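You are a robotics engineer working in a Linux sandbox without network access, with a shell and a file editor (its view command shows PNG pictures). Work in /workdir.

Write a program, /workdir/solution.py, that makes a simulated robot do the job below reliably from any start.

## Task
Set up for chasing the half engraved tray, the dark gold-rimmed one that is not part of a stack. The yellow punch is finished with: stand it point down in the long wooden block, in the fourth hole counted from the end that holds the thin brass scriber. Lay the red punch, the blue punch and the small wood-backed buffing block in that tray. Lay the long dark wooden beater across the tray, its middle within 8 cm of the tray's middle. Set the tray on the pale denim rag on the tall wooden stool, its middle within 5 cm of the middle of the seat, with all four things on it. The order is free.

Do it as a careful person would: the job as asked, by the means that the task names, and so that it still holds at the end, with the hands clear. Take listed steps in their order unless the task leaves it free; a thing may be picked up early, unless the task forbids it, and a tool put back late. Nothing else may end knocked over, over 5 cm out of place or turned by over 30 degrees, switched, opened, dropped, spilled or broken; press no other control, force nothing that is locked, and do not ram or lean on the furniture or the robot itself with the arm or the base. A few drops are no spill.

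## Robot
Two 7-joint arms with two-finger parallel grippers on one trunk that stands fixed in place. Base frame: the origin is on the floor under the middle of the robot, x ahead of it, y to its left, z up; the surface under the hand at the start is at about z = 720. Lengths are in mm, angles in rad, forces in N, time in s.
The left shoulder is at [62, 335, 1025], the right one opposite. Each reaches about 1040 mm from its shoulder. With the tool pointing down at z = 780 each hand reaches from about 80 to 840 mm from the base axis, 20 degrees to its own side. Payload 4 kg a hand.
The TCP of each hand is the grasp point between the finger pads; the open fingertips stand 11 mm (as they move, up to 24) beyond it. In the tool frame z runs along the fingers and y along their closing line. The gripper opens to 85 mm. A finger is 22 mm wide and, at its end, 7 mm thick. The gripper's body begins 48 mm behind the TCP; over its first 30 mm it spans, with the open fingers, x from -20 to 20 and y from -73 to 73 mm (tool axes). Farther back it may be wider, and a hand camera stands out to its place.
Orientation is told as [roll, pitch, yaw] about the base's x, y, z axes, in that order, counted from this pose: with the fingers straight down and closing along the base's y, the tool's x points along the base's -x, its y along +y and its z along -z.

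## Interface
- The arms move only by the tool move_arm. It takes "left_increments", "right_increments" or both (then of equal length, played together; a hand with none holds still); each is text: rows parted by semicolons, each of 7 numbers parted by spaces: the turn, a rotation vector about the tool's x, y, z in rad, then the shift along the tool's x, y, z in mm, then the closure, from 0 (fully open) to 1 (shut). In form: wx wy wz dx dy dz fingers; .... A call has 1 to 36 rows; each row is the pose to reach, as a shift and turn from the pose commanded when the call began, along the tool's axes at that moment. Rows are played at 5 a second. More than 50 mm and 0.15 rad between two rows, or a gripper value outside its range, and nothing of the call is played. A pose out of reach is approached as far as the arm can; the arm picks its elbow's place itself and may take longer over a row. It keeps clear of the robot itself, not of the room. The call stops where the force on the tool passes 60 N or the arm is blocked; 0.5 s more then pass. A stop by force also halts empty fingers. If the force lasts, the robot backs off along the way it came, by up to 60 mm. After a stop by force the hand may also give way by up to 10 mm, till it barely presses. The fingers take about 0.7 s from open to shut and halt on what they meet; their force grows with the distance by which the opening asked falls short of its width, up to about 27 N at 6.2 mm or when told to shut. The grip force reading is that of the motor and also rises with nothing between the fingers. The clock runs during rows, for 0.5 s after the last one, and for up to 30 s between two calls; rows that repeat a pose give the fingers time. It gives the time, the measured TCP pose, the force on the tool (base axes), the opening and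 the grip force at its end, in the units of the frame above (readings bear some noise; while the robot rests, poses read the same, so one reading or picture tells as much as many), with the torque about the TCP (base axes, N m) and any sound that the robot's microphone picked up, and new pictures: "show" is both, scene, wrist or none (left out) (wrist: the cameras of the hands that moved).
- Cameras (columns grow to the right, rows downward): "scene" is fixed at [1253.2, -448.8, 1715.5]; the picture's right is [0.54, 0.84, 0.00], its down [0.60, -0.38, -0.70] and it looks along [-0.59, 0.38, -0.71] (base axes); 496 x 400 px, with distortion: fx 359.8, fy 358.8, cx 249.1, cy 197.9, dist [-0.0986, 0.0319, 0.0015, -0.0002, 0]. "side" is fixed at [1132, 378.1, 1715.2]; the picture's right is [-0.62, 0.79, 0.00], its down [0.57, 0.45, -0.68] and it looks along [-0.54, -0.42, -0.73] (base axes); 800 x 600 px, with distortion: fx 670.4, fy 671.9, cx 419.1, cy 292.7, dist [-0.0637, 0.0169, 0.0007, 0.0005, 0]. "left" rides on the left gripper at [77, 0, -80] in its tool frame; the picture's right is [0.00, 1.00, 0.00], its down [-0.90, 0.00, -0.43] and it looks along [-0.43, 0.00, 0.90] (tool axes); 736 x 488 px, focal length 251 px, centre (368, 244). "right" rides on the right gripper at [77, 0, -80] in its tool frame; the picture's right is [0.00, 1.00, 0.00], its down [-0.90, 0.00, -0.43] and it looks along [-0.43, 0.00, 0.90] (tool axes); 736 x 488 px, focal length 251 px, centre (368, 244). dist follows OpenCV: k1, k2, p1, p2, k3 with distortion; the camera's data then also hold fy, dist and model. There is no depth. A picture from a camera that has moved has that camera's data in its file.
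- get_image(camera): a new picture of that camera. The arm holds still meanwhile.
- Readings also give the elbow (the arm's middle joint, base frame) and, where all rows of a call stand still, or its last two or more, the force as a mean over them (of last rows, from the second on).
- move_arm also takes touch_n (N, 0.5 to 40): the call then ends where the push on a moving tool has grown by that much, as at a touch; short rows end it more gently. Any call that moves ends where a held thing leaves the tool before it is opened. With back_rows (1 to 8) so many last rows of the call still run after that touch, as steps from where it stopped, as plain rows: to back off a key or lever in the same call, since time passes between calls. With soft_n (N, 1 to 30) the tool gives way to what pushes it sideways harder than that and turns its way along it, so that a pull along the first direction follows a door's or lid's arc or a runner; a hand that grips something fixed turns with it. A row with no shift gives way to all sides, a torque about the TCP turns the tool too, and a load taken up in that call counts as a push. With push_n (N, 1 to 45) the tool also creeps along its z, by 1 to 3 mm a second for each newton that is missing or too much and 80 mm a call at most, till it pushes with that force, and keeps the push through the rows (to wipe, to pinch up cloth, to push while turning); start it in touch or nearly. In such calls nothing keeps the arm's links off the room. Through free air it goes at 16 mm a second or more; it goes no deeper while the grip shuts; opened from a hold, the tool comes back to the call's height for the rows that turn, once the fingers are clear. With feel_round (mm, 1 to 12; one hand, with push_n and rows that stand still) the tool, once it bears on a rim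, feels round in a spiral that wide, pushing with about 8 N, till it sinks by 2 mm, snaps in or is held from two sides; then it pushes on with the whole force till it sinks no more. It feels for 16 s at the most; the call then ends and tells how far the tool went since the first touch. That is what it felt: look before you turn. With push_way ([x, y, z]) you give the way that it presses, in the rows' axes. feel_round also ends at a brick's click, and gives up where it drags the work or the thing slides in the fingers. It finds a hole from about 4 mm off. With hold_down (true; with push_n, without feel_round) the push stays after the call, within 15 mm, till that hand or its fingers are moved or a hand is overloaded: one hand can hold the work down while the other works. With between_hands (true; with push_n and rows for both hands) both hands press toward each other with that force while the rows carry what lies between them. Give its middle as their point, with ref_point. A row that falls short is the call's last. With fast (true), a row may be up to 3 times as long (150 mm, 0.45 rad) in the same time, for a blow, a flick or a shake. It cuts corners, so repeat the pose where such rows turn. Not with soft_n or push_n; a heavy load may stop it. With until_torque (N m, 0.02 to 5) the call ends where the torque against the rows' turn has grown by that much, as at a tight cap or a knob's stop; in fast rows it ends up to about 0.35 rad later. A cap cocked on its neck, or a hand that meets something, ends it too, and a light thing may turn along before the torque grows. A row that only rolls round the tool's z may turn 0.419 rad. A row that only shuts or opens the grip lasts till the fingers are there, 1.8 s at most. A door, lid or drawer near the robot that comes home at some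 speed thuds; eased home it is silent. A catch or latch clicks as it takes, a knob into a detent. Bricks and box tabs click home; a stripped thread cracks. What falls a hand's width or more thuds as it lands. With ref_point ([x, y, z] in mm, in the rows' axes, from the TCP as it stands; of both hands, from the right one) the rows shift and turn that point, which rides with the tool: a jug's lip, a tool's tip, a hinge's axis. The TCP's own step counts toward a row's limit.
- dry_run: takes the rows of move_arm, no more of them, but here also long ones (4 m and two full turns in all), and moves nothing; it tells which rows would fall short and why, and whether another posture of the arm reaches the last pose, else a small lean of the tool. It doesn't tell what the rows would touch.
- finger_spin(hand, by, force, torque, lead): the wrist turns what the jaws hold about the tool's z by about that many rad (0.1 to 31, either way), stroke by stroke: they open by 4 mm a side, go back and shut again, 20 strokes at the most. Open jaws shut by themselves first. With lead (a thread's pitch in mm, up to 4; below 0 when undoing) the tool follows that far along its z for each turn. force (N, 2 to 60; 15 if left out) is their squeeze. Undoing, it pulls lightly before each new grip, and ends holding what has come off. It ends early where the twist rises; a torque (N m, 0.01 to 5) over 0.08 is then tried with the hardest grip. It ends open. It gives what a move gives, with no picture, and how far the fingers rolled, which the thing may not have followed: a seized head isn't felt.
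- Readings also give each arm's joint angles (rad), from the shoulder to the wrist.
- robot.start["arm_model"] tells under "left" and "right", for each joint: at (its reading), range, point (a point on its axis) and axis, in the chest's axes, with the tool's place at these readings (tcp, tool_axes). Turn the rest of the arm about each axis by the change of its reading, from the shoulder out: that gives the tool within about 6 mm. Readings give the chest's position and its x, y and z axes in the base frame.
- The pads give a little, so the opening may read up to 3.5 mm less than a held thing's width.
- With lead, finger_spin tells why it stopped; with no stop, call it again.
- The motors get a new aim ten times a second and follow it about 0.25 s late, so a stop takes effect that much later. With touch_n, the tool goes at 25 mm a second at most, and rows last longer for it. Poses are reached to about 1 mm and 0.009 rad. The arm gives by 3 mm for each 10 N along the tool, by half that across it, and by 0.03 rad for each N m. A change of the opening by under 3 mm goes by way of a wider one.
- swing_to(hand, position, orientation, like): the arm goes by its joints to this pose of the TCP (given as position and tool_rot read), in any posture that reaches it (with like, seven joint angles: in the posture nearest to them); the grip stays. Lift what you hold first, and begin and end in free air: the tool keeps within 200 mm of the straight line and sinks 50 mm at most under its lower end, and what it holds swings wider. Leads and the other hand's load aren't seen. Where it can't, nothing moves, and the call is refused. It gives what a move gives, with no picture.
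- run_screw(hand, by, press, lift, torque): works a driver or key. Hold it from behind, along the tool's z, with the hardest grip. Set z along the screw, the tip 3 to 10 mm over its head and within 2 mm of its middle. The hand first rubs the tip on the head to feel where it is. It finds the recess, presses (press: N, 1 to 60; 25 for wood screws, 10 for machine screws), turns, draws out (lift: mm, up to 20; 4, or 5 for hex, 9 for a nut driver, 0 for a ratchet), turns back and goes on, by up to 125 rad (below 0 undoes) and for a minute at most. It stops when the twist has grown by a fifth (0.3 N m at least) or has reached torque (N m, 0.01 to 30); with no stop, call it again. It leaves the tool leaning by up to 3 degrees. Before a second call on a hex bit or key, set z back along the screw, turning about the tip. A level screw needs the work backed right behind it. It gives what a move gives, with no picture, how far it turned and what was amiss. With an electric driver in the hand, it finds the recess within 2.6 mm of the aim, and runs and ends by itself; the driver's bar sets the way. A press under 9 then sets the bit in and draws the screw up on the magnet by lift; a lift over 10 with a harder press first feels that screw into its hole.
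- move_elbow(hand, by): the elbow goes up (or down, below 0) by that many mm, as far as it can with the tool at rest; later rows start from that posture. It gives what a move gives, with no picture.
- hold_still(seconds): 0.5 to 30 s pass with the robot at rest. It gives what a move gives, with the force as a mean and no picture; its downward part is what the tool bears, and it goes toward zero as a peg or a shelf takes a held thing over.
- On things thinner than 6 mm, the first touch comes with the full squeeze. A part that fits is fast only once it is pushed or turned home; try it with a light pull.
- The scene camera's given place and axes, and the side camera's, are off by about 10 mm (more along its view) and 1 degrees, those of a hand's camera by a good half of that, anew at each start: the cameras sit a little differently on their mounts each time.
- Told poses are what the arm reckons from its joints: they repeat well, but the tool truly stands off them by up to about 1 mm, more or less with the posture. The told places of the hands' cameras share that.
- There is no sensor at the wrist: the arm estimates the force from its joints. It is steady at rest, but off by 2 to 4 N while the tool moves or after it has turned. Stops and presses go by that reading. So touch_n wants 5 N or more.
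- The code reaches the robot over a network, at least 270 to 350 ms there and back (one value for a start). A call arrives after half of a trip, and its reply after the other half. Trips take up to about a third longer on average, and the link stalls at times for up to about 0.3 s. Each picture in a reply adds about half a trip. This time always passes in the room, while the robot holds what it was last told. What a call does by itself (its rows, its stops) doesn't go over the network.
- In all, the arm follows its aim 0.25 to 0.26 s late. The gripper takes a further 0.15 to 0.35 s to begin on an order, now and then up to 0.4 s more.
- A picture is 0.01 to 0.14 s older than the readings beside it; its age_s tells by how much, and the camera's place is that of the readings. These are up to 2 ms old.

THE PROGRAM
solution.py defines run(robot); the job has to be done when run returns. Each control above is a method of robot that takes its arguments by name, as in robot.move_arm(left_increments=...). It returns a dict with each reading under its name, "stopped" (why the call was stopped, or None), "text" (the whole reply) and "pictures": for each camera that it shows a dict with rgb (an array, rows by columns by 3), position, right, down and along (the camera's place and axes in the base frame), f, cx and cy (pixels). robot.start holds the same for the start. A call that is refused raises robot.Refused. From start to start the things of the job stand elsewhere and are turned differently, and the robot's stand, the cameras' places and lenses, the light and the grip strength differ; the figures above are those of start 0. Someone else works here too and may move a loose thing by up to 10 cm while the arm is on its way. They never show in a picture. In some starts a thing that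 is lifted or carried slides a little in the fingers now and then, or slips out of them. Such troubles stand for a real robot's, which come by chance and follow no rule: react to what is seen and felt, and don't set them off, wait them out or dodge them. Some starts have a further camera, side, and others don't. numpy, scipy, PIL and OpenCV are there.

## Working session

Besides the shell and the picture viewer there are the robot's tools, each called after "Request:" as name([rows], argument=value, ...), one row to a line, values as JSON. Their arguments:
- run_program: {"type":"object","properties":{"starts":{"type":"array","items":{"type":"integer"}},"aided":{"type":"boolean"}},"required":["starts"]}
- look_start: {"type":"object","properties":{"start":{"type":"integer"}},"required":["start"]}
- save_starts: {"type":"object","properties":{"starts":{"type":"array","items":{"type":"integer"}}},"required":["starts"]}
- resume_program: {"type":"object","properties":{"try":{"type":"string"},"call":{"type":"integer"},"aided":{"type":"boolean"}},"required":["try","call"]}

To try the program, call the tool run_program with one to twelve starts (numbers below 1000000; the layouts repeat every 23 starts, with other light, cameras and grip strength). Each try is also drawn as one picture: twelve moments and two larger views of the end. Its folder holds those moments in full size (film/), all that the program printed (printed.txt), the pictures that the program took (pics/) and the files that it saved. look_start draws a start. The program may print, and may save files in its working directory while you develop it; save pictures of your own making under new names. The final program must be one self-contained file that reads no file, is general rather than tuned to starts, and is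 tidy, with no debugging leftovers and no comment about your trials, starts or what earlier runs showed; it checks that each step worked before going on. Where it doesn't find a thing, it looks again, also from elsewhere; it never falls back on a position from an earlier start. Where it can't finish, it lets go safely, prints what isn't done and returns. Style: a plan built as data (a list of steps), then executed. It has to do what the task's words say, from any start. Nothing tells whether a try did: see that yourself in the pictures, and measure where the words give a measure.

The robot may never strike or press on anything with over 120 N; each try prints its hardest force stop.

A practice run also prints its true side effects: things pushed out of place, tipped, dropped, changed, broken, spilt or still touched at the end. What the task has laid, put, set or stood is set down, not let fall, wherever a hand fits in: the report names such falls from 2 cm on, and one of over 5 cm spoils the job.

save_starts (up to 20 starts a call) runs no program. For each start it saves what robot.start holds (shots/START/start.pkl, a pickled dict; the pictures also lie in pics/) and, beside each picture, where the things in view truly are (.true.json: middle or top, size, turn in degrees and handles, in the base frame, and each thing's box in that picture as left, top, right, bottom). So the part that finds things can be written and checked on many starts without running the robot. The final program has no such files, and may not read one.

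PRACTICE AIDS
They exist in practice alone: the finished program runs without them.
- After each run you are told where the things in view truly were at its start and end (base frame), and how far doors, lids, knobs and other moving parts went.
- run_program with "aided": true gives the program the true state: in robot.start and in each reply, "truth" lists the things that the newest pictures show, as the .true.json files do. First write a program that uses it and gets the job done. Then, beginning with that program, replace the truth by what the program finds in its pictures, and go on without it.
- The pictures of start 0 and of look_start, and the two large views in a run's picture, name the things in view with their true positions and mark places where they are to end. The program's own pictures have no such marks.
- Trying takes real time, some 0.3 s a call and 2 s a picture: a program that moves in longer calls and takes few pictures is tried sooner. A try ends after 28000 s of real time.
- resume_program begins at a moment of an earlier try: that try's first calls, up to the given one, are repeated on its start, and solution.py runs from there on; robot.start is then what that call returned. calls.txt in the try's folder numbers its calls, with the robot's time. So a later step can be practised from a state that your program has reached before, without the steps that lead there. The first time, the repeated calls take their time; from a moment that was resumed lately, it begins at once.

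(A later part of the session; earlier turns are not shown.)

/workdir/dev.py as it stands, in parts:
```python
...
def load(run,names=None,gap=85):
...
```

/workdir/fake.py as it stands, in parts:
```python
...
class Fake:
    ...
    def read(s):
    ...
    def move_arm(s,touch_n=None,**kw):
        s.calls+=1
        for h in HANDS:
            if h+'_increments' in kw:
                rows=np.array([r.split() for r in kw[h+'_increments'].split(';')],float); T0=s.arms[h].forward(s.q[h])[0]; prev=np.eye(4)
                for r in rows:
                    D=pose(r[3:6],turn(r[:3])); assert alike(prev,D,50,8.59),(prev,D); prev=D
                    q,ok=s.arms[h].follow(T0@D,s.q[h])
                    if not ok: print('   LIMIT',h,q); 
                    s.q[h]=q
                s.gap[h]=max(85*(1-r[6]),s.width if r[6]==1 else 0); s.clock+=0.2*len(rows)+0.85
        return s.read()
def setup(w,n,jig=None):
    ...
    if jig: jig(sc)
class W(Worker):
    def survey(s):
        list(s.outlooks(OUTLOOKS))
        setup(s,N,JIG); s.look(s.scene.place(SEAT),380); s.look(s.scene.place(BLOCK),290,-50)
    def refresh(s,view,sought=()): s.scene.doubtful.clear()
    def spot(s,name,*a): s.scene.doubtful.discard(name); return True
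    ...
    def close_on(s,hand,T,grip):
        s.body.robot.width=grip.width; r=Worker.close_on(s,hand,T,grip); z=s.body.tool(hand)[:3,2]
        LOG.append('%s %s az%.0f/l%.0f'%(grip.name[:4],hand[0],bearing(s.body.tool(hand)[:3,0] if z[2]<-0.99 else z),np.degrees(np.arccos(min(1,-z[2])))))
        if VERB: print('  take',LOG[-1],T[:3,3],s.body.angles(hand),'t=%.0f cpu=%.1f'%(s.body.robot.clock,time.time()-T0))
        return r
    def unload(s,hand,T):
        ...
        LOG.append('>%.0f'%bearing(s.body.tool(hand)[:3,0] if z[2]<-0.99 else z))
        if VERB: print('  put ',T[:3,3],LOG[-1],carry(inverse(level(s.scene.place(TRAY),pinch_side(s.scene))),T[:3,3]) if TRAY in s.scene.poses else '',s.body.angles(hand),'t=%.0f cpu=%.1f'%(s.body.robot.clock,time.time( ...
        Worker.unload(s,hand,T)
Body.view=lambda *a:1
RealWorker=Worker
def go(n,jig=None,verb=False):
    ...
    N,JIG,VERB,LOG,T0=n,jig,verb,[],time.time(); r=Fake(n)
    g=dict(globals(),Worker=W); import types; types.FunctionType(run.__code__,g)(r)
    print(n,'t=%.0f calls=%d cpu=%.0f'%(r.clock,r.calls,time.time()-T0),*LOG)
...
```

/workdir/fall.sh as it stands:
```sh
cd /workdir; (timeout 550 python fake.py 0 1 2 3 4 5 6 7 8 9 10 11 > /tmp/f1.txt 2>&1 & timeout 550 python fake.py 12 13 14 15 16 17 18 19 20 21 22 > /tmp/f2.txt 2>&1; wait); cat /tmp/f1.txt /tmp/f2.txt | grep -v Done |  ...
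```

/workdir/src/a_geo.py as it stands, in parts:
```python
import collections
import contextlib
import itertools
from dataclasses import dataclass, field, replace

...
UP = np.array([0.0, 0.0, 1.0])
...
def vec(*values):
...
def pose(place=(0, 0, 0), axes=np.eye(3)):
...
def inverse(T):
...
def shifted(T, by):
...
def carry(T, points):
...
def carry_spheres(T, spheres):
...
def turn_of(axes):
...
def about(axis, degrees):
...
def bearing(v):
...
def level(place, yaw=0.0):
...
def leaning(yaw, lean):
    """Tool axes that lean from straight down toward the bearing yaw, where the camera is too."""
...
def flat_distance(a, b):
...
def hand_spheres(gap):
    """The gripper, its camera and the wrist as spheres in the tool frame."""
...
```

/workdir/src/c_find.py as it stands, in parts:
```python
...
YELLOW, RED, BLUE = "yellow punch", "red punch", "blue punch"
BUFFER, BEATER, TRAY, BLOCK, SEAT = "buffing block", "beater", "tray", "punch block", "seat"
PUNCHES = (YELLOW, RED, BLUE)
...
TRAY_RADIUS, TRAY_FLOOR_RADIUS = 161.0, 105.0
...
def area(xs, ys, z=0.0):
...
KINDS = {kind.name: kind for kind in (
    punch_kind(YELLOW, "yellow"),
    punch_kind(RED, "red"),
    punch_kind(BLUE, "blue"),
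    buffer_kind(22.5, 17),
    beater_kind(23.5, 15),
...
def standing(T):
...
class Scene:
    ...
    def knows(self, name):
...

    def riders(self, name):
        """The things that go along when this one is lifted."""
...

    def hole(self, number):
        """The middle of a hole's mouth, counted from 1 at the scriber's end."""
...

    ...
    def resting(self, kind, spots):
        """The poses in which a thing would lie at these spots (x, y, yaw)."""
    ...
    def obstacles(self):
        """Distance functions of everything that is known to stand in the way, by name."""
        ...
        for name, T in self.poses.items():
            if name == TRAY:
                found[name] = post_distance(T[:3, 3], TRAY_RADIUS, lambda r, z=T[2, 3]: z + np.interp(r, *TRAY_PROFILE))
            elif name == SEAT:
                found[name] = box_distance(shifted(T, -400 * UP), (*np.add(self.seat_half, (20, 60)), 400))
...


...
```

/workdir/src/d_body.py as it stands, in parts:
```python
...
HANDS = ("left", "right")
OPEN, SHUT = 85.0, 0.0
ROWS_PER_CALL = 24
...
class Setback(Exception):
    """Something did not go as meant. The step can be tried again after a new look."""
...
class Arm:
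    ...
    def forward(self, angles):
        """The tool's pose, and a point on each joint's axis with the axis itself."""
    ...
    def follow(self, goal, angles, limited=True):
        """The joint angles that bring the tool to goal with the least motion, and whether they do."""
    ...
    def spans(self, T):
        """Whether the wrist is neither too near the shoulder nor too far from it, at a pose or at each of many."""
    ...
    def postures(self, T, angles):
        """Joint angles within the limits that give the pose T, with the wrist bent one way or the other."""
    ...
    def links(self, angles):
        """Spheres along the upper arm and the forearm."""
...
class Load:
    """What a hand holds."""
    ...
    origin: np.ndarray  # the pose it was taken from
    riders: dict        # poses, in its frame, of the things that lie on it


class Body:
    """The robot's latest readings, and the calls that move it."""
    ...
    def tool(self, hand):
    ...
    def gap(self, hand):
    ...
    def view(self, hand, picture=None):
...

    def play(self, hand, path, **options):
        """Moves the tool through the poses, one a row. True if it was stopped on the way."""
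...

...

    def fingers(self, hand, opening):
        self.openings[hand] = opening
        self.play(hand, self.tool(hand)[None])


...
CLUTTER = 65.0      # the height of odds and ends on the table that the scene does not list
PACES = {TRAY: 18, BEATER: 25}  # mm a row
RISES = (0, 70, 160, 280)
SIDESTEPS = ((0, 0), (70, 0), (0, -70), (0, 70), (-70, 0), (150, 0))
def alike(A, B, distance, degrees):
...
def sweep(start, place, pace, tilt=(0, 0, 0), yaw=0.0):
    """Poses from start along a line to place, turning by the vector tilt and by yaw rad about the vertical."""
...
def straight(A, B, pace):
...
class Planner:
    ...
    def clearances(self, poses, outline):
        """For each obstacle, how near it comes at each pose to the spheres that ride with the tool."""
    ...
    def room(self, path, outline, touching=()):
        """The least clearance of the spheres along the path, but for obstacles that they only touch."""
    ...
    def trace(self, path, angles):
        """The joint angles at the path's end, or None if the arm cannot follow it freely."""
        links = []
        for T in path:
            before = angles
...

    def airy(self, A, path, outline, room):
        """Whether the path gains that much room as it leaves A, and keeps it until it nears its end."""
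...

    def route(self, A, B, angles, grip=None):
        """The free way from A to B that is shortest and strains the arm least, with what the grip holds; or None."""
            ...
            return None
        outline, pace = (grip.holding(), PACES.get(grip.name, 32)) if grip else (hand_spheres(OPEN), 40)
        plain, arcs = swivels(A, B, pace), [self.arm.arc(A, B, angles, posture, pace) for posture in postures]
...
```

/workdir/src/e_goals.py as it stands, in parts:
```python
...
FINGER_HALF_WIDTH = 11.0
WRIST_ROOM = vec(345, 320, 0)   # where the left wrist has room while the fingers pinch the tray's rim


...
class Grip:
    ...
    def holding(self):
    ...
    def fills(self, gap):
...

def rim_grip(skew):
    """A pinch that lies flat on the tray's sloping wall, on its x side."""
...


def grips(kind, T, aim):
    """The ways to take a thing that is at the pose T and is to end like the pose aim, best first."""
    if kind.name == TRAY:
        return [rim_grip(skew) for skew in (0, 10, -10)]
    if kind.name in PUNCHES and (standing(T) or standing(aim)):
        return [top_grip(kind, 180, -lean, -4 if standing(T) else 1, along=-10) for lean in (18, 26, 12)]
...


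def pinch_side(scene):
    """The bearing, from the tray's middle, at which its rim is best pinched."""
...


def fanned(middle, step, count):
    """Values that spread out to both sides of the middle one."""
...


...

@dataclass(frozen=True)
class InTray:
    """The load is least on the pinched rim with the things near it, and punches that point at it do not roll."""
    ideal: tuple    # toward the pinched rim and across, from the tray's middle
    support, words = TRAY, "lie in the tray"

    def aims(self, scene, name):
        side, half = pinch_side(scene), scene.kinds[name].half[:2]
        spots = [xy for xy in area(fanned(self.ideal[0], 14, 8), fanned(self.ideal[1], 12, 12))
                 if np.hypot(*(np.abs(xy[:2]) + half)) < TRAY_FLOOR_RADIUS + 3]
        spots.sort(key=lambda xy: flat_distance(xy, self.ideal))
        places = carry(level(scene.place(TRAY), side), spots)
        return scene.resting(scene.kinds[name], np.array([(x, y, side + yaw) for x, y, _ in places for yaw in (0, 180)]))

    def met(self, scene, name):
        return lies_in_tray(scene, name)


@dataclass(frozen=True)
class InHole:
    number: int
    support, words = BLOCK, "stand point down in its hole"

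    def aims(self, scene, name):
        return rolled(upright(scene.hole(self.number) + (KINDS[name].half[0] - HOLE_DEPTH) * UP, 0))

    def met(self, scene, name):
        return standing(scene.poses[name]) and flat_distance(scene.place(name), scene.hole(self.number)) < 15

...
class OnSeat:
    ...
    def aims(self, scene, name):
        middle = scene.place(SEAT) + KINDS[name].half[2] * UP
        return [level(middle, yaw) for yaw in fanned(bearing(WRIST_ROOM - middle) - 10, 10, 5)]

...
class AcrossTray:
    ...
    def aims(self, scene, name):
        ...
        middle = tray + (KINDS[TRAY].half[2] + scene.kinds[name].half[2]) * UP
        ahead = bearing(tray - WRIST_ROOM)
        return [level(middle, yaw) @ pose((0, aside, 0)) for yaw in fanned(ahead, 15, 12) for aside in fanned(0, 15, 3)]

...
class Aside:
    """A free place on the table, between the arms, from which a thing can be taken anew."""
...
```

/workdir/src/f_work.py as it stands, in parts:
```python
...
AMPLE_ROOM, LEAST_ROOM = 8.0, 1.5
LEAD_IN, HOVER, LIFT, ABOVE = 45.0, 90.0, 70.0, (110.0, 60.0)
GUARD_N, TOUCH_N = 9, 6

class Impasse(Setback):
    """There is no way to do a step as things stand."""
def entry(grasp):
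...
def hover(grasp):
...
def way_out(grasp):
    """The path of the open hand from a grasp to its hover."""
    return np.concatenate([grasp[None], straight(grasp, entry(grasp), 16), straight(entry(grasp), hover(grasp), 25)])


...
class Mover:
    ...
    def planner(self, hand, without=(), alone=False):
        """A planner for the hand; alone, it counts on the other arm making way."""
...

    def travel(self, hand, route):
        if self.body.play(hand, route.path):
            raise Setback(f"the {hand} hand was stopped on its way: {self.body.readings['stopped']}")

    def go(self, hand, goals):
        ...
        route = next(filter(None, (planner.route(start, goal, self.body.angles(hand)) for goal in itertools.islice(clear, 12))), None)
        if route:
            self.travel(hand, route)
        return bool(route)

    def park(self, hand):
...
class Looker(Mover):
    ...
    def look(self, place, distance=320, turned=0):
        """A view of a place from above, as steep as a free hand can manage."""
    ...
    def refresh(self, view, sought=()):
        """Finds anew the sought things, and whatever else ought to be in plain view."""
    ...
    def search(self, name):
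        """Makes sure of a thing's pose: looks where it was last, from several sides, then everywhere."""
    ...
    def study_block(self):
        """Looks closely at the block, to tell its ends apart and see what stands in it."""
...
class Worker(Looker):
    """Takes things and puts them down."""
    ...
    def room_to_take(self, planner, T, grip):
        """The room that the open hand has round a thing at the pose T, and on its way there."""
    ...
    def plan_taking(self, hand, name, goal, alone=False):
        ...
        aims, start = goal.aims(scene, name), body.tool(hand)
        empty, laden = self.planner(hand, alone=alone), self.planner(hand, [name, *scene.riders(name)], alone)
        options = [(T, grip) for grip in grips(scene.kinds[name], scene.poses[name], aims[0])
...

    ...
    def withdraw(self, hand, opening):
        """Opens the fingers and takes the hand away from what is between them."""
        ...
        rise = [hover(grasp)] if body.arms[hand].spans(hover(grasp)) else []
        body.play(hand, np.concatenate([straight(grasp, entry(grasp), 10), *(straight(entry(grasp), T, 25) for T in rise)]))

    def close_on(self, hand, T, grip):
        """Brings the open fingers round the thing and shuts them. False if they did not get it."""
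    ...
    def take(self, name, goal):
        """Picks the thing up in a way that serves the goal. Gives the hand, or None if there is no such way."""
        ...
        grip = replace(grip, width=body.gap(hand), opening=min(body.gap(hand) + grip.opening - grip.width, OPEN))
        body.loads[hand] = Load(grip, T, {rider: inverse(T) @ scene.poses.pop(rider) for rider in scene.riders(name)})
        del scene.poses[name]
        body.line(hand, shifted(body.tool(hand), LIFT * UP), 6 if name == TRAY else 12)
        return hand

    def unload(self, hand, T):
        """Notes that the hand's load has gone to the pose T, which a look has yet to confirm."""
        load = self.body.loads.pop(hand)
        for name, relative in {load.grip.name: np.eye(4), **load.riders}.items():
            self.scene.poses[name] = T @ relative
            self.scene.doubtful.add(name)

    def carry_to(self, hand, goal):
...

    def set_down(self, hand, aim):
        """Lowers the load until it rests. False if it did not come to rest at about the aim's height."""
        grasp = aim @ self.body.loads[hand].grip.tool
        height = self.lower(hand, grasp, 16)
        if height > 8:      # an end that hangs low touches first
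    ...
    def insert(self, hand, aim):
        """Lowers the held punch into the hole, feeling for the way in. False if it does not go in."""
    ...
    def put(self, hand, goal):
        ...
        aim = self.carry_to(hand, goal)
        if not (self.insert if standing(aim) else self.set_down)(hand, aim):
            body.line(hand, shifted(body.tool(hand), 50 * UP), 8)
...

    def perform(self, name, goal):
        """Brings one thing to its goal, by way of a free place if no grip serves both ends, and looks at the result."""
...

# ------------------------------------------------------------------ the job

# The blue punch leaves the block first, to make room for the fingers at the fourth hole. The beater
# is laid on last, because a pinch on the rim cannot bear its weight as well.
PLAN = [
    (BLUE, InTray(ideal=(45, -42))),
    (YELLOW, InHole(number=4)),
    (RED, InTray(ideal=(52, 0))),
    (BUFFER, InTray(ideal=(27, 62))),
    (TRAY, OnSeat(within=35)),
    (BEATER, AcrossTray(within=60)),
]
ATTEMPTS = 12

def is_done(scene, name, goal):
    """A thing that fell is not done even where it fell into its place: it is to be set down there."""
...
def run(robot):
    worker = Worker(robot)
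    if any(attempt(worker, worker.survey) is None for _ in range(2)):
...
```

```bash
cd /workdir; cat > t10.py <<'E'
import fake; from fake import *
r=Fake(14); r.q['left']=vec(1.53,0.93,0.99,2.12,0.76,0.51,-2.29); r.q['right']=vec(0.50,-0.05,0.81,1.72,0.04,1.46,0.30); r.start=dict(r.start,**r.read())
w=W(r); setup(w,14); pl=w.planner('left'); A=w.body.tool('left'); print(A); q=r.q['left']
L=pl.arm.links(q); print(pl.arm.forward(q)[1][[1,3,5]])
print({n:round((d(L[2:,:3])-L[2:,3]).min()) for n,d in pl.obstacles.items()})
B=pose(PARKED['left'],leaning(0,0)); print(pl.arm.postures(B,q))
t=time.time(); print(pl.route(A,B,q),time.time()-t)
for yaw in fanned(0,60,3):
    B=pose(PARKED['left'],leaning(yaw,0)); rt=pl.route(A,B,q); print(yaw,len(pl.arm.postures(B,q)),rt and rt.angles)
E
python t10.py
```

```text
[[  0.32   0.71   0.63 495.12]
 [  0.35  -0.7    0.62 230.6 ]
 [  0.88   0.03  -0.47 904.92]
 [  0.     0.     0.     1.  ]]
[[  65.4   330.11 1024.8 ]
 [  82.09   -9.9  1272.13]
 [ 300.86   39.47 1051.62]]
{'table': 280, 'tray': 257, 'punch block': 297, 'yellow punch': 317, 'red punch': 275, 'blue punch': 332, 'buffing block': 282, 'beater': 425, 'seat': 337, 'tool 0': 256, 'tool 1': 279, 'stack 0': 369, 'other arm': 223, 'pole': -66, 'crossbar': 281}
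[array([ 1.57, -0.61,  1.15,  1.72,  0.56,  1.68, -0.44]), array([ 1.57, -0.61,  1.15,  1.72, -2.59, -1.68,  2.7 ])]
None 0.6456637382507324
0 2 None
-60 2 None
60 2 None
-120 2 None
120 2 None
-180 2 None
180 2 None
```

```bash
cd /workdir; cp -r src src_v1; python - <<'E'
def sub(p,*pairs):
    s=open(p).read()
    for a,b in pairs:
        assert s.count(a)==1,(p,a,s.count(a)); s=s.replace(a,b)
    open(p,'w').write(s)
def between(p,a,b,new):
    s=open(p).read(); i=s.index(a); j=s.index(b,i); open(p,'w').write(s[:i]+new+s[j:])
p='src/d_body.py'
between(p,'    def play(self','    def fingers(','''    def rows(self, hand, path):
        closure = 1 - self.openings[hand] / OPEN
        return ";".join(" ".join(f"{v:.4f}" for v in (*turn_of(T[:3, :3]), *T[:3, 3], closure))
                        for T in inverse(self.tool(hand)) @ path)

    def play(self, paths, **options):
        """Moves each named hand through its poses, one a row. True if that was stopped on the way."""
        for first in range(0, min(map(len, paths.values())), ROWS_PER_CALL):
            parts = {hand: path[first:first + ROWS_PER_CALL] for hand, path in paths.items()}
            try:
                self.readings = self.robot.move_arm(**{f"{hand}_increments": self.rows(hand, parts[hand]) for hand in parts}, **options)
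            except self.robot.Refused as refusal:
                raise Setback(f"a move was refused: {refusal}")
            for hand in parts:
                if hand in self.loads and not self.loads[hand].grip.fills(self.gap(hand)):
                    raise Setback(f"the {self.loads[hand].grip.name} is no longer in the {hand} hand")
            if self.readings["stopped"]:
                return True
            for hand, part in parts.items():
                if not alike(self.tool(hand), part[-1], 22, 6):
                    raise Setback(f"the {hand} hand fell short of its aim")
        return False

    def line(self, hand, goal, pace, **options):
        """Moves the tool straight to goal, by pace mm a row; a second hand on the same load goes along.
        True if that was stopped on the way."""
        path, hands = straight(self.tool(hand), goal, pace), self.loads if hand in self.loads else [hand]
        return self.play({h: path @ inverse(self.tool(hand)) @ self.tool(h) for h in hands}, **options)

''')
sub(p,('self.play(hand, self.tool(hand)[None])','self.play({hand: self.tool(hand)[None]})'),
 ('PACES = {TRAY: 18, BEATER: 25}  # mm a row\n','EMPTY_PACE, LADEN_PACE, TRAY_PACE = 40, 28, 18      # mm a row\n'),
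 ('(grip.holding(), PACES.get(grip.name, 32)) if grip else (hand_spheres(OPEN), 40)','(grip.holding(), LADEN_PACE) if grip else (hand_spheres(OPEN), EMPTY_PACE)'))
between(p,'        links = []\n        for T in path:','    def airy(','''        links = [self.arm.links(angles)[2:]]
        for T in path:
            before = angles
            angles, reached = self.arm.follow(T, angles)
            if not reached or np.abs(angles - before).max() > 0.45:
                return None
            links.append(self.arm.links(angles)[2:])
        links = np.array(links)
        for name, distance in self.obstacles.items():
            near = (distance(links[..., :3]) - links[..., 3]).min(axis=1)
            if near.min() < min(10 + CLUTTER * (name == "table"), near[0] - 5):
                return None
        return angles

''')
p='src/e_goals.py'
sub(p,("WRIST_ROOM = vec(345, 320, 0)   # where the left wrist has room while the fingers pinch the tray's rim\n",""),
 ('''    if kind.name == TRAY:
        return [rim_grip(skew) for skew in (0, 10, -10)]
''',''),
 ('''    if name == TRAY:
        return [level(T[:3, 3], yaw) for yaw in fanned(pinch_side(scene), 2, 40)]
''',''),
 ('''    """The load is least on the pinched rim with the things near it, and punches that point at it do not roll."""
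    ideal: tuple    # toward the pinched rim and across, from the tray's middle
''','''    """Things lie side by side along the line from the robot, so that the beater's line hides none of them."""
    aside: float    # to the left of the tray's middle
'''),
 ('''        side, half = pinch_side(scene), scene.kinds[name].half[:2]
        spots = [xy for xy in area(fanned(self.ideal[0], 14, 8), fanned(self.ideal[1], 12, 12))''','''        ahead, half = bearing(scene.place(TRAY)), scene.kinds[name].half[:2]
        spots = [xy for xy in area(fanned(0, 14, 4), fanned(self.aside, 6, 28))'''),
 ('''        spots.sort(key=lambda xy: flat_distance(xy, self.ideal))
        places = carry(level(scene.place(TRAY), side), spots)
        return scene.resting(scene.kinds[name], np.array([(x, y, side + yaw) for''','''        spots.sort(key=lambda xy: np.hypot(2 * xy[0], xy[1] - self.aside) + 100 * (abs(xy[1]) < KINDS[BEATER].half[1] + half[1]))
        places = carry(level(scene.place(TRAY), ahead), spots)
        return scene.resting(scene.kinds[name], np.array([(x, y, ahead + yaw) for'''),
 ('fanned(bearing(WRIST_ROOM - middle) - 10, 10, 5)]','fanned(0, 10, 3)]'),
 ('''        ahead = bearing(tray - WRIST_ROOM)
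        return [level(middle, yaw) @ pose((0, aside, 0)) for yaw in fanned(ahead, 15, 12) for aside in fanned(0, 15, 3)]''',
  '''        return [level(middle, bearing(tray) + yaw + flip) @ pose((0, aside, 0))
                for yaw in fanned(0, 15, 6) for aside in fanned(0, 12, 4) for flip in (0, 180)]'''))
between(p,'def rim_grip(skew)','def grips(','')
between(p,'def pinch_side(','def fanned(','''@dataclass(frozen=True)
class Pinch:
    """A grip that lies flat on the tray's sloping wall. The wrists must be wide apart while the tray is near
    and closer together when it is far, so the pads may swivel on the wall along the way."""
    grip: Grip
    swivel: np.ndarray  # a rotation vector in the tool frame
    cost: float

    def path(self, flight, tool):
        """The poses of a tool that starts at `tool` in the tray's frame, while the tray follows the flight."""
        gone = np.linalg.norm(flight[:, :2, 3] - flight[0, :2, 3], axis=1)
        pads, turns = pose((0, 0, 5)), np.tile(np.eye(4), (len(flight), 1, 1))
        turns[:, :3, :3] = Rotation.from_rotvec(np.outer(gone / gone[-1], self.swivel)).as_matrix()
        return flight @ tool @ pads @ turns @ inverse(pads)


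def pinches(hand):
    """The ways for a hand to hold its side of the tray, best first: across from the other hand, and with little swivel."""
    sign, found = 1 if hand == "left" else -1, []
    for side, skew, roll in itertools.product(range(70, 127, 4), range(-10, 41, 10), (0, 180)):
        axes = leaning(180, 53) @ about("z", 90) @ about("y", sign * skew) @ about("z", roll)
        grip = Grip(KINDS[TRAY], level((0, 0, 0), sign * side) @ pose((152, 0, 12), axes), 3.5, 22)
        found += [Pinch(grip, about("z", roll) @ np.radians([0, sign * swivel, 0]), abs(side - 90) + 0.8 * swivel + 0.25 * abs(skew))
                  for swivel in range(0, min(46 - skew, 33), 8)]
    return sorted(found, key=lambda pinch: pinch.cost)


''')
p='src/f_work.py'
sub(p,('LEAD_IN, HOVER, LIFT, ABOVE = 45.0, 90.0, 70.0','LEAD_IN, HOVER, LIFT, ABOVE = 52.0, 85.0, 70.0'),
 ('straight(grasp, entry(grasp), 16)','straight(grasp, entry(grasp), 20)'),
 ('''    def travel(self, hand, route):
        if self.body.play(hand, route.path):
            raise Setback(f"the {hand} hand was stopped on its way: {self.body.readings['stopped']}")
''','''    def travel(self, paths):
        if self.body.play(paths):
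            raise Setback(f"a hand was stopped on its way: {self.body.readings['stopped']}")
'''),
 ('''        if route:
            self.travel(hand, route)''','''        if route:
            self.travel({hand: route.path})'''),
 ('''        self.travel(hand, route)
        self.refresh(body.view(hand), [name])''','''        self.travel({hand: route.path})
        self.refresh(body.view(hand), [name])'''),
 ('''            self.travel(hand, route)
            if goal.support in (None, SEAT):''','''            self.travel({hand: route.path})
            if goal.support is None:'''),
 ('body.play(hand, np.concatenate([straight(grasp, entry(grasp), 10), *(straight(entry(grasp), T, 25) for T in rise)]))','body.play({hand: np.concatenate([straight(grasp, entry(grasp), 10), *(straight(entry(grasp), T, 25) for T in rise)])})'),
 ('self.planner(hand, [name, *scene.riders(name)], alone)','self.planner(hand, [name], alone)'),
 ('''        body.loads[hand] = Load(grip, T, {rider: inverse(T) @ scene.poses.pop(rider) for rider in scene.riders(name)})
''','''        body.loads[hand] = Load(grip, T)
'''),
 ('6 if name == TRAY else 12','12'),
 ('''        load = self.body.loads.pop(hand)
        for name, relative in {load.grip.name: np.eye(4), **load.riders}.items():
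            self.scene.poses[name] = T @ relative
            self.scene.doubtful.add(name)
''','''        name = self.body.loads.pop(hand).grip.name
        self.scene.poses[name] = T
        self.scene.doubtful.add(name)
'''))
between(p,'    def perform(self','# ------------------------------------------------------------------ the job','''    def bring(self, name, goal):
        """Brings a thing to its goal, or to a free place if no grip serves both ends. False if neither can be done."""
        for stage in (goal, Aside()):
            if hand := self.take(name, stage):
                self.put(hand, stage)
                return True
        return False

    def perform(self, name, goal):
        """One try at a step: makes sure where things are, moves the thing, and looks at the result."""
        scene = self.scene
        self.search(goal.support)
        self.search(name)
        if not scene.block_read:
            self.study_block()
        if not is_done(scene, name, goal):
            if not self.bring(name, goal):
                raise Impasse(f"no hand can bring the {name} to its place")
            self.refresh(self.look(scene.place(name), 380 if name in (TRAY, BEATER) else 300), [name])


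class Porter(Worker):
    """Also carries the tray, which takes both hands."""

    def flight(self, start, aim):
        """A free, level path for the laden tray from start to above aim, or None."""
        scene, laden = self.scene, [TRAY, *self.scene.riders()]
        outline = np.vstack([carry_spheres(inverse(start) @ scene.poses[name], scene.kinds[name].body) for name in laden])
        planner, top = self.planner("left", laden, alone=True), max(start[2, 3], aim[2, 3]) + TRAY_LIFT
        for aside in ((40, 0), (0, 0), (-50, -30), (-100, -60)):
            path = np.concatenate([start[None], sweep(start, start[:3, 3] + 24 * UP, 6)])
            for place, yaw in ((start[:2, 3] + aside, 0), (aim[:2, 3], np.radians(bearing(aim[:3, 0])))):
                path = np.concatenate([path, sweep(path[-1], vec(*place, top), TRAY_PACE, yaw=yaw)])
            if planner.airy(start, path[1:], outline, 12):
                return path
        return None

    def holds(self, hand, start, flights):
        """For each flight, the best pinch with which the hand can follow it and the route to that pinch; or None."""
        body, options = self.body, pinches(hand)
        empty, beside = self.planner(hand, alone=True), self.planner(hand, [TRAY], alone=True)
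        laden = self.planner(hand, [TRAY, *self.scene.riders()], alone=True)

        @functools.cache
        def roomy(grip):
            return self.room_to_take(beside, start, grip) >= AMPLE_ROOM

        @functools.cache
        def route_to(grip):
            return empty.route(body.tool(hand), hover(start @ grip.tool), body.angles(hand))

        def whole_way(pinch, flight):
            path = pinch.path(flight, pinch.grip.tool)
            down = shifted(path[-1], -TRAY_LIFT * UP)
            return np.concatenate([way_out(path[0])[::-1], path, straight(path[-1], down, 25), way_out(down)[1:4]])

        def best(flight):
            ways = ((pinch, whole_way(pinch, flight)) for pinch in options if roomy(pinch.grip))
            ways = ((pinch, way) for pinch, way in ways if laden.arm.spans(way).all() and laden.room(way, hand_spheres(22), ["table", SEAT]) > 5)
            for pinch, way in itertools.islice(ways, 10):
                route = route_to(pinch.grip)
                if route and laden.trace(way, route.angles) is not None:
                    return pinch, route
            return None

        return [best(flight) for flight in flights]

    def plan_carrying(self, goal):
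        """An aim of the goal and, for each hand, a pinch and the route to it; or None."""
        start = level(self.scene.place(TRAY))
        flights = [(aim, flight) for aim in goal.aims(self.scene, TRAY) if (flight := self.flight(start, aim)) is not None]
        holds = [self.holds(hand, start, [flight for _, flight in flights]) for hand in HANDS]
        plans = [(aim, dict(zip(HANDS, pair))) for (aim, _), *pair in zip(flights, *holds) if all(pair)]
        return min(plans, key=lambda plan: sum(pinch.cost for pinch, _ in plan[1].values()), default=None)

    def pinch(self, hand, grip, route):
        """Closes a hand on the rim, after a look from above it."""
        scene, body, expected = self.scene, self.body, self.scene.place(TRAY)
        body.openings[hand] = grip.opening
        self.travel({hand: route.path})
        self.refresh(body.view(hand), [TRAY])
        if not scene.knows(TRAY) or flat_distance(scene.place(TRAY), expected) > 12:
            raise Setback("the tray is not where it was seen before")
        if not self.close_on(hand, level(scene.place(TRAY)), grip):
            scene.doubtful.add(TRAY)
            self.withdraw(hand, grip.opening)
            raise Setback("the fingers did not get the tray")

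    def fly(self, aim, pinched):
        """Carries the pinched tray to aim and sets it down. If that fails, it goes back down where it came from."""
        scene, body, start = self.scene, self.body, level(self.scene.place(TRAY))
        flight = self.flight(start, aim)
        if flight is None:
            raise Setback("there is no free way for the tray")
        paths = {hand: pinch.path(flight, inverse(start) @ body.tool(hand))[1:] for hand, pinch in pinched.items()}
        body.loads = {hand: Load(pinch.grip, start) for hand, pinch in pinched.items()}
        laden = [TRAY, *scene.riders()]
        scene.doubtful.update(laden)
        try:
            self.travel(paths)
            if not self.set_down("left", shifted(body.tool("left"), (aim[2, 3] - flight[-1, 2, 3]) * UP)):
                raise Setback("the tray did not come to rest where it should")
        except Setback:
            if not all(pinch.grip.fills(body.gap(hand)) for hand, pinch in pinched.items()):
                scene.fallen.update(laden)
            body.loads = {}
            reached = np.linalg.norm(paths["left"][:, :3, 3] - body.tool("left")[:3, 3], axis=1).argmin()
            back = {hand: path[reached::-1] for hand, path in paths.items()}
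            if not body.play({hand: path[:-10] for hand, path in back.items()}):
                body.play({hand: path[-10:] for hand, path in back.items()}, touch_n=GUARD_N)
            raise
        finally:
            body.loads = {}
        scene.poses.update({name: aim @ inverse(start) @ scene.poses[name] for name in laden})
        scene.fallen.discard(TRAY)

    def bring(self, name, goal):
        if name != TRAY:
            return super().bring(name, goal)
        self.park("right")
        plan, pinched = self.plan_carrying(goal), {}
        if plan is None:
            return False
        try:
            for hand, (pinch, route) in plan[1].items():
                self.pinch(hand, pinch.grip, route)
                pinched[hand] = pinch
            self.fly(plan[0], pinched)
        finally:
            for hand, pinch in reversed(pinched.items()):
                self.withdraw(hand, pinch.grip.opening)
        return True


''')
sub(p,('''    def set_down(self, hand, aim):
        """Lowers the load until it rests. False if it did not come to rest at about the aim's height."""
        grasp = aim @ self.body.loads[hand].grip.tool
''','''    def set_down(self, hand, grasp):
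        """Lowers the load until it rests. False if that was not with the tool at about the pose grasp."""
'''),
 ('''        if not (self.insert if standing(aim) else self.set_down)(hand, aim):''','''        if not (self.insert(hand, aim) if standing(aim) else self.set_down(hand, aim @ grip.tool)):'''),
 ('GUARD_N, TOUCH_N = 9, 6','TRAY_LIFT = 45.0\nGUARD_N, TOUCH_N = 9, 6'),
 ('worker = Worker(robot)','worker = Porter(robot)'))
between(p,'# The blue punch leaves the block first','ATTEMPTS = 12','''# The blue punch leaves the block first, to make room for the fingers at the fourth hole.
PLAN = [
    (BLUE, InTray(aside=-78)),
    (YELLOW, InHole(number=4)),
    (RED, InTray(aside=-42)),
    (BUFFER, InTray(aside=62)),
    (BEATER, AcrossTray(within=60)),
    (TRAY, OnSeat(within=35)),
]
''')
sub('src/d_body.py',("    riders: dict        # poses, in its frame, of the things that lie on it\n",""))
sub('src/a_geo.py',("import contextlib\n","import contextlib\nimport functools\n"))
between('src/c_find.py','    def riders(self','    def hole(','''    def riders(self):
        """The things that go along when the tray is lifted."""
        return [name for name in (*PUNCHES, BUFFER, BEATER)
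                if name in self.poses and flat_distance(self.place(name), self.place(TRAY)) < TRAY_RADIUS - 15]

''')
sub('fake.py',('class W(Worker):','class W(Porter):'),('g=dict(globals(),Worker=W)','g=dict(globals(),Porter=W)'),
 ("carry(inverse(level(s.scene.place(TRAY),pinch_side(s.scene))),T[:3,3])","carry(inverse(level(s.scene.place(TRAY),bearing(s.scene.place(TRAY)))),T[:3,3])"),
 ("s.clock+=0.2*len(rows)+0.85\n","dt=0.2*len(rows)+0.85\n        s.clock+=dt\n"),
 ("Body.view=lambda","""    def plan_carrying(s,goal):
        t=time.time(); r=Porter.plan_carrying(s,goal)
        def d(p):
            T=p.grip.tool; side=bearing(T[:3,3]); L=about('z',-side)@T[:3,:3]
            return 'side%.0f/sk%.0f/sw%.0f/%s'%(side,np.degrees(np.arcsin(-L[1,2])),np.degrees(np.linalg.norm(p.swivel)),'out' if L[0,0]>0.01 else 'in' if L[0,0]<-0.01 else 'y%+.0f'%L[1,0])
        LOG.append('[%.0fs d=%.0f %s]'%(time.time()-t,bearing(r[0][:3,0]),' '.join(d(p) for p,_ in r[1].values())) if r else 'NOPLAN'); return r
Body.view=lambda"""),
 ("        LOG.append('%s %s az%.0f/l%.0f'","        if grip.name!=TRAY: LOG.append('%s %s az%.0f/l%.0f'"))
E
timeout 500 python fake.py 14 | uniq -c | head -30
```

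```text
      1   take blue l az-45/l72 [530. 260. 776.] [-1.33  1.72 -1.07  2.25  0.26 -0.23  1.69] t=28 cpu=1.6
      1   put  [ 515.54 -176.65  737.5 ] >-11 [  0.  -78.   -3.5] [ 0.59  1.17 -0.8   1.24  1.21  1.01  1.67] t=50 cpu=2.0
      1   take yell l az0/l18 [ 502. -100.  737.] [ 0.5   1.07 -0.78  1.48  1.24  0.98  1.39] t=73 cpu=2.9
      1   put  [530. 220. 776.] >-45 [-59.33 314.45  35.  ] [-1.23  1.73 -1.02  2.3   0.35 -0.39  1.6 ] t=97 cpu=3.4
      1   take red  l az-0/l0 [342.  120.  726.5] [ 0.41  0.69 -0.32  2.17  0.6   0.36 -1.22] t=115 cpu=4.3
      1   put  [ 523.33 -135.38  737.5 ] >-11 [  0.  -36.   -3.5] [ 0.6   1.17 -0.5   0.92  0.51  1.15 -0.85] t=126 cpu=5.1
      1   take buff l az-125/l0 [347. 225. 737.] [-0.24  0.83 -0.83  2.3   1.27  0.61  0.57] t=142 cpu=6.2
      1   put  [541.5  -39.07 748.  ] >-11 [ 0. 62.  7.] [ 0.44  1.05 -0.46  1.2   0.48  1.   -0.77] t=156 cpu=7.4
      1   take beat r az-2/l0 [ 613. -334.  735.] [ 0.28  0.96  0.52  1.47 -0.57  0.86  0.39] t=176 cpu=8.7
      1   put  [ 530. -100.  777.] >-11 [ 0.  0. 36.] [ 0.8   0.86  0.6   1.58 -0.58  0.89 -0.18] t=186 cpu=9.2
      1 Setback: no hand can bring the tray to its place.
      1 Not done: the tray was not seen to stand on the middle of the seat.
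      1 14 t=201 calls=70 cpu=12 blue l az-45/l72 >-11 yell l az0/l18 >-45 red  l az-0/l0 >-11 buff l az-125/l0 >-11 beat r az-2/l0 >-11 NOPLAN
```

```bash
cd /workdir; cat > t10.py <<'E'
import fake; from fake import *
class Stop(Exception): pass
def pc(s,goal):
    sc=s.scene; start=level(sc.place(TRAY))
    for aim in goal.aims(sc,TRAY)[:1]:
        fl=s.flight(start,aim); print('flight',None if fl is None else len(fl))
        for hand in HANDS:
            beside=s.planner(hand,[TRAY],alone=True); laden=s.planner(hand,[TRAY,*sc.riders()],alone=True); n=0
            for p in pinches(hand):
                T=p.grip.tool; side=bearing(T[:3,3]); L=about('z',-side)@T[:3,:3]
                if abs(abs(side)-114)<1 and not p.swivel.any():
                    g=start@T; w=way_out(g)
                    print(hand,'%.0f sk%.0f x%.1f'%(side,np.degrees(np.arcsin(-L[1,2])),L[0,0]),s.room_to_take(beside,start,p.grip),np.linalg.norm(w[:,:3,3]-310*w[:,:3,2]-beside.arm.shoulder,axis=1).round()[[0,3,-1]],{k:round(v.min()) for k,v in beside.clearances(w,hand_spheres(22)).items() if v.min()<20})
    raise Stop
W.plan_carrying=pc
try: go(14)
except Stop: pass
E
python t10.py
```

```text
flight 52
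left 114 sk-0 x0.0 18.49533499739323 [324. 295. 291.] {'table': 5, 'punch block': 18}
left 114 sk-0 x-0.0 -8.342978149414057 [324. 295. 291.] {'table': 5, 'punch block': 17, 'tool 0': -6, 'tool 1': -8}
left 114 sk10 x-0.1 -inf [288. 247. 242.] {'table': 5}
left 114 sk10 x0.1 -inf [288. 247. 242.] {'table': 5, 'tool 0': 12, 'tool 1': 11}
left 114 sk-10 x0.1 14.47304141957834 [370. 352. 348.] {'table': 5, 'punch block': 14}
left 114 sk-10 x-0.1 -21.664371857335368 [370. 352. 348.] {'table': 5, 'punch block': 8, 'yellow punch': 10, 'tool 0': -16, 'tool 1': -24}
left 114 sk-20 x0.3 9.706737006064074 [421. 414. 408.] {'table': 4, 'punch block': 7, 'yellow punch': 19, 'tool 0': 14, 'tool 1': 9}
left 114 sk-20 x-0.3 -18.538843789733498 [421. 414. 408.] {'table': 4, 'punch block': -2, 'yellow punch': -22, 'tool 0': -11, 'tool 1': -16}
left 114 sk-30 x0.4 -13.215721863667035 [474. 476. 469.] {'table': 5, 'punch block': -4, 'yellow punch': -8, 'tool 0': -3, 'tool 1': -14, 'stack 0': -8}
left 114 sk-30 x-0.4 -20.775082640424785 [474. 476. 469.] {'table': 5, 'punch block': -14, 'yellow punch': -12, 'tool 0': -10, 'tool 1': -21, 'stack 0': -8}
left 114 sk-40 x0.5 -32.50187075090756 [528. 538. 528.] {'table': 5, 'punch block': -11, 'yellow punch': -25, 'tool 0': -20, 'tool 1': -33, 'stack 0': -31}
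left 114 sk-40 x-0.5 -32.50187075090756 [528. 538. 528.] {'table': 5, 'punch block': -20, 'yellow punch': -25, 'tool 0': -20, 'tool 1': -33, 'stack 0': -31}
right -114 sk-0 x-0.0 35.861582589259854 [342. 338. 335.] {'table': 5}
right -114 sk-0 x0.0 35.861582589259854 [342. 338. 335.] {'table': 5}
right -114 sk-10 x0.1 35.78275140666371 [292. 277. 272.] {'table': 5}
right -114 sk-10 x-0.1 35.78275140666371 [292. 277. 272.] {'table': 5}
right -114 sk10 x-0.1 36.556653306208794 [396. 400. 397.] {'table': 5}
right -114 sk10 x0.1 36.556653306208794 [396. 400. 397.] {'table': 5}
right -114 sk20 x-0.3 36.234637203433884 [449. 461. 456.] {'table': 4}
right -114 sk20 x0.3 36.234637203433884 [449. 461. 456.] {'table': 4}
right -114 sk30 x-0.4 35.76286963144969 [500. 519. 513.] {'table': 5}
right -114 sk30 x0.4 35.76286963144969 [500. 519. 513.] {'table': 5}
right -114 sk40 x-0.5 35.90354339034799 [550. 575. 566.] {'table': 5}
right -114 sk40 x0.5 35.90354339034799 [550. 575. 566.] {'table': 5}
```

```bash
cd /workdir; sed -i 's/sign, found = 1 if hand == "left" else -1, \[\]/sign, found = 1 if hand == "left" else -1, []/; s/about("y", sign \* skew)/about("y", -sign * skew)/; s/np.radians(\[0, sign \* swivel, 0\])/np.radians([0, -sign * swivel, 0])/' src/e_goals.py; sh fall.sh
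```

```text
1 0 t=264 cpu=13 blue l -45/l72 >-11 yell l 0/l18 >-45 red  l -0/l0 >-11 buff l 85/l0 >-11 beat r 177/l0 >169 [3s d=-10 side110/sk10/sw24/in side-90/sk-40/sw0/out]
1 1 t=270 cpu=15 blue l -45/l72 >-0 yell l -0/l18 >-60 red  l -0/l0 >-0 buff l -124/l0 >0 beat r -12/l0 >-0 [3s d=-10 side110/sk10/sw32/in side-90/sk-30/sw8/in]
1 2 t=258 cpu=17 blue l 30/l72 >-12 yell l -0/l18 >-60 red  l -0/l0 >-12 buff l 123/l15 >168 beat r 6/l0 >-12 [3s d=0 side114/sk-10/sw16/out side-94/sk-30/sw0/out]
1 3 t=265 cpu=12 blue l -45/l72 >-5 yell l -0/l18 >-45 red  l 0/l0 >-5 buff l -140/l0 >-5 beat r -165/l0 >-5 [3s d=-10 side110/sk10/sw24/in side-94/sk-30/sw0/out]
1 4 t=255 cpu=14 blue l -45/l72 >-5 yell l -0/l18 >-60 red  l -0/l0 >-5 buff l -4/l0 >-5 beat r 15/l0 >-5 [3s d=-10 side110/sk10/sw24/in side-94/sk-30/sw0/out]
1 5 t=273 cpu=34 blue l 30/l64 >-12 yell l 0/l18 >30 red  l -0/l0 >-12 buff l 167/l15 >168 beat r -0/l0 >-12 [2s d=0 side114/sk-10/sw16/out side-94/sk-30/sw0/out]
1 6 t=265 cpu=18 blue l -45/l72 >-6 yell l -0/l18 >-60 red  l -0/l0 >-6 buff l 177/l15 >-96 beat r 68/l0 >174 [3s d=10 side118/sk-10/sw0/out side-98/sk-20/sw16/out]
1 7 t=265 cpu=13 blue l -45/l72 >-6 yell l 0/l18 >-60 red  l -0/l0 >-6 buff l 130/l0 >-6 beat r -155/l0 >174 [3s d=10 side118/sk-10/sw0/out side-98/sk-20/sw16/out]
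1 8 t=260 cpu=15 blue l 30/l72 >-12 yell l -0/l18 >-60 red  l -0/l0 >-12 buff l 101/l15 >168 beat r -42/l0 >-12 [2s d=0 side114/sk-10/sw16/out side-94/sk-30/sw0/out]
1 9 t=254 cpu=13 blue l -45/l72 >-180 yell l -0/l18 >-60 red  l -0/l0 >0 buff l -170/l15 >-180 beat r 145/l0 >-180 [2s d=0 side118/sk-10/sw16/out side-90/sk-20/sw16/out]
1 10 t=274 cpu=14 blue l -45/l72 >0 yell l 0/l18 >-60 red  l -0/l0 >-0 buff l 155/l0 >0 beat r 7/l0 >-0 [3s d=-10 side114/sk-0/sw32/y+1 side-90/sk-30/sw8/out]
1 11 t=251 cpu=14 blue l -45/l72 >-6 yell l 0/l18 >-60 red  l -0/l0 >-6 buff l -55/l0 >-6 beat r 15/l0 >-6 [2s d=10 side118/sk-10/sw0/out side-98/sk-20/sw16/out]
1 12 t=260 cpu=15 blue l -45/l72 >-11 yell l 0/l18 >-45 red  l -0/l0 >-11 buff l -146/l0 >-11 beat r -42/l0 >-11 [4s d=-10 side110/sk10/sw24/in side-90/sk-40/sw0/out]
1 Setback: no hand can bring the tray to its place.
1 Not done: the tray was not seen to stand on the middle of the seat.
1 13 t=210 cpu=16 blue l -45/l72 >180 yell l 0/l18 >-60 red  l -0/l0 >-0 buff l 124/l0 >-0 beat r -154/l0 >0 NOPLAN
1 14 t=257 cpu=13 blue l -45/l72 >-11 yell l 0/l18 >-45 red  l -0/l0 >-11 buff l -125/l0 >-11 beat r -2/l0 >-11 [3s d=-10 side110/sk10/sw24/in side-90/sk-40/sw0/out]
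1 15 t=260 cpu=20 blue l -45/l72 >-6 yell l 0/l18 >-60 red  l -0/l0 >-6 buff l -121/l15 >174 beat r -67/l0 >-6 [3s d=10 side118/sk-10/sw0/out side-98/sk-20/sw16/out]
1 16 t=265 cpu=16 blue l -45/l72 >-5 yell l 0/l18 >-45 red  l -0/l0 >-5 buff l 132/l0 >-5 beat r -173/l0 >-5 [3s d=-10 side110/sk10/sw24/in side-94/sk-30/sw0/out]
1 17 t=273 cpu=18 blue l -45/l72 >-0 yell l 0/l18 >-60 red  l -0/l0 >-0 buff l -43/l0 >-0 beat r 29/l0 >0 [3s d=-10 side110/sk10/sw32/in side-90/sk-30/sw8/in]
1 18 t=266 cpu=14 blue l -45/l72 >0 yell l 0/l18 >-60 red  l -0/l0 >-0 buff l 59/l0 >0 beat r 161/l0 >180 [2s d=-10 side110/sk10/sw32/in side-90/sk-30/sw8/out]
1 19 t=260 cpu=14 blue l -45/l72 >-11 yell l -0/l18 >-45 red  l -0/l0 >-11 buff l -140/l0 >-11 beat r -11/l0 >-11 [3s d=-10 side110/sk10/sw24/in side-90/sk-40/sw0/out]
1 Setback: no hand can bring the tray to its place.
1 Not done: the tray was not seen to stand on the middle of the seat.
1 20 t=217 cpu=15 blue l -45/l72 >-180 yell l 0/l18 >-60 red  l 180/l15 >180 buff l -164/l0 >180 beat r -158/l0 >-0 NOPLAN
1 21 t=261 cpu=13 blue l -45/l72 >-11 yell l -0/l18 >-45 red  l -0/l0 >-11 buff l 8/l0 >-11 beat r 164/l0 >169 [3s d=-10 side110/sk10/sw24/in side-90/sk-40/sw0/out]
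1 22 t=267 cpu=14 blue l -45/l72 >-5 yell l -0/l18 >-60 red  l -0/l0 >-5 buff l 59/l0 >-5 beat r -154/l0 >-5 [3s d=-10 side110/sk10/sw24/in side-94/sk-30/sw0/out]
```

```bash
cd /workdir; cat > t10.py <<'E'
import fake; from fake import *
class Stop(Exception): pass
def pc(s,goal):
    sc=s.scene; start=level(sc.place(TRAY)); print(start[:3,3],s.body.angles('left'))
    for aim in goal.aims(sc,TRAY)[:1]:
        fl=s.flight(start,aim); print('flight',None if fl is None else len(fl))
        for hand in ['left']:
            beside=s.planner(hand,[TRAY],alone=True); laden=s.planner(hand,[TRAY,*sc.riders()],alone=True); n=0; empty=s.planner(hand,alone=True)
            for p in pinches(hand):
                T=p.grip.tool; side=bearing(T[:3,3]); L=about('z',-side)@T[:3,:3]
                if s.room_to_take(beside,start,p.grip)>=2 and abs(np.linalg.norm(p.swivel)-np.radians(16))<0.01:
                    g=start@T; w=way_out(g); rt=empty.route(s.body.tool(hand),hover(g),s.body.angles(hand))
                    path=p.path(fl,T); way=np.concatenate([w[::-1],path]); 
                    d=np.linalg.norm(way[:,:3,3]-310*way[:,:3,2]-beside.arm.shoulder,axis=1)
                    k=None
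                    if rt:
                        for k in range(1,len(way)):
                            if laden.trace(way[:k],rt.angles) is None: break
                    print(hand,'%.0f sk%.0f x%.1f room %.0f'%(side,np.degrees(np.arcsin(-L[1,2])),L[0,0],s.room_to_take(beside,start,p.grip)),d.min().round(),d.max().round(),len(empty.arm.postures(hover(g),s.body.angles(hand))),rt and rt.angles,k,len(way))
    raise Stop
W.plan_carrying=pc
try: go(13)
except Stop: pass
E
python t10.py
```

```text
[480.   0. 741.] [ 0.19  0.23 -0.58  1.72  0.2   0.8  -0.16]
flight 52
left 110 sk-0 x0.0 room 6 278.0 714.0 2 [-1.06  1.06 -1.16  2.38  0.12  0.04  2.93] 59 60
left 110 sk-10 x0.1 room 2 341.0 765.0 2 [-0.45  0.68 -0.2   2.2  -1.16  0.89 -2.07] 50 60
left 114 sk-10 x0.1 room 14 310.0 740.0 2 [-0.49  0.67 -0.24  2.3  -1.28  0.83 -1.98] 35 60
left 118 sk-10 x0.1 room 27 279.0 715.0 2 [-0.49  0.65 -0.25  2.39 -1.43  0.79 -1.86] 34 60
```

```bash
cd /workdir; python - <<'E'
s=open('t10.py').read()
s=s.replace("    raise Stop","""                    if rt and abs(side-118)<1:
                        q=rt.angles
                        for i,T in enumerate(way):
                            q,ok=laden.arm.follow(T,q); Lk=laden.arm.links(q)[2:]
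                            if i%3==0 or not ok: print(i,ok,q,laden.arm.forward(q)[1][3].round(),{n:round(v) for n,f in laden.obstacles.items() if (v:=(f(Lk[:,:3])-Lk[:,3]).min())<(80 if n=='table' else 20)})
    raise Stop""")
open('t10.py','w').write(s)
E
python t10.py | tail -24
```

```text
9 True [-0.35  1.04 -0.25  2.35 -1.89  0.77 -1.33] [ 399.  460. 1238.] {}
12 True [-0.36  1.   -0.26  2.37 -1.86  0.75 -1.38] [ 388.  460. 1255.] {}
15 True [-0.39  0.87 -0.31  2.38 -1.78  0.71 -1.54] [ 354.  456. 1298.] {}
18 True [-0.43  0.7  -0.37  2.37 -1.61  0.69 -1.82] [ 303.  447. 1348.] {}
21 True [-0.45  0.53 -0.4   2.32 -1.42  0.73 -2.13] [ 248.  427. 1389.] {}
24 True [-0.46  0.38 -0.4   2.26 -1.26  0.82 -2.4 ] [ 195.  403. 1417.] {}
27 True [-0.47  0.25 -0.38  2.17 -1.15  0.93 -2.62] [ 150.  381. 1433.] {}
30 True [-0.47  0.16 -0.37  2.07 -1.06  1.04 -2.81] [ 115.  364. 1440.] {}
33 True [ 0.08  0.07  0.24  1.97 -1.05  1.2  -2.93] [  94.  333. 1444.] {}
36 True [ 1.07  0.22  1.48  1.86 -1.15  1.52 -2.91] [ 118.  248. 1434.] {}
39 True [ 0.8   0.36  1.36  1.75 -1.24  1.65 -2.86] [ 175.  227. 1416.] {}
42 True [ 0.61  0.47  1.29  1.63 -1.32  1.73 -2.85] [ 225.  226. 1398.] {}
45 True [ 0.46  0.56  1.23  1.5  -1.4   1.78 -2.87] [ 269.  236. 1378.] {}
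48 True [ 0.33  0.65  1.18  1.35 -1.48  1.8  -2.92] [ 308.  254. 1357.] {}
50 False [ 0.26  0.71  1.18  1.26 -1.55  1.81 -2.93] [ 331.  267. 1341.] {}
51 False [ 0.21  0.71  1.12  1.22 -1.55  1.78 -2.93] [ 335.  279. 1339.] {}
52 False [ 0.14  0.65  0.91  1.17 -1.42  1.66 -2.93] [ 318.  301. 1356.] {}
53 False [ 0.13  0.67  0.91  1.11 -1.43  1.65 -2.93] [ 324.  304. 1351.] {}
54 False [ 0.11  0.69  0.91  1.07 -1.46  1.64 -2.93] [ 333.  309. 1345.] {}
55 False [ 0.08  0.72  0.9   1.02 -1.48  1.63 -2.93] [ 340.  316. 1338.] {}
56 False [ 0.04  0.73  0.85  0.98 -1.47  1.6  -2.93] [ 343.  326. 1336.] {}
57 False [ 0.01  0.75  0.83  0.95 -1.49  1.58 -2.93] [ 350.  335. 1330.] {}
58 False [-0.03  0.75  0.74  0.9  -1.45  1.53 -2.93] [ 349.  347. 1330.] {}
59 False [-0.06  0.77  0.74  0.87 -1.47  1.52 -2.93] [ 356.  354. 1323.] {}
```

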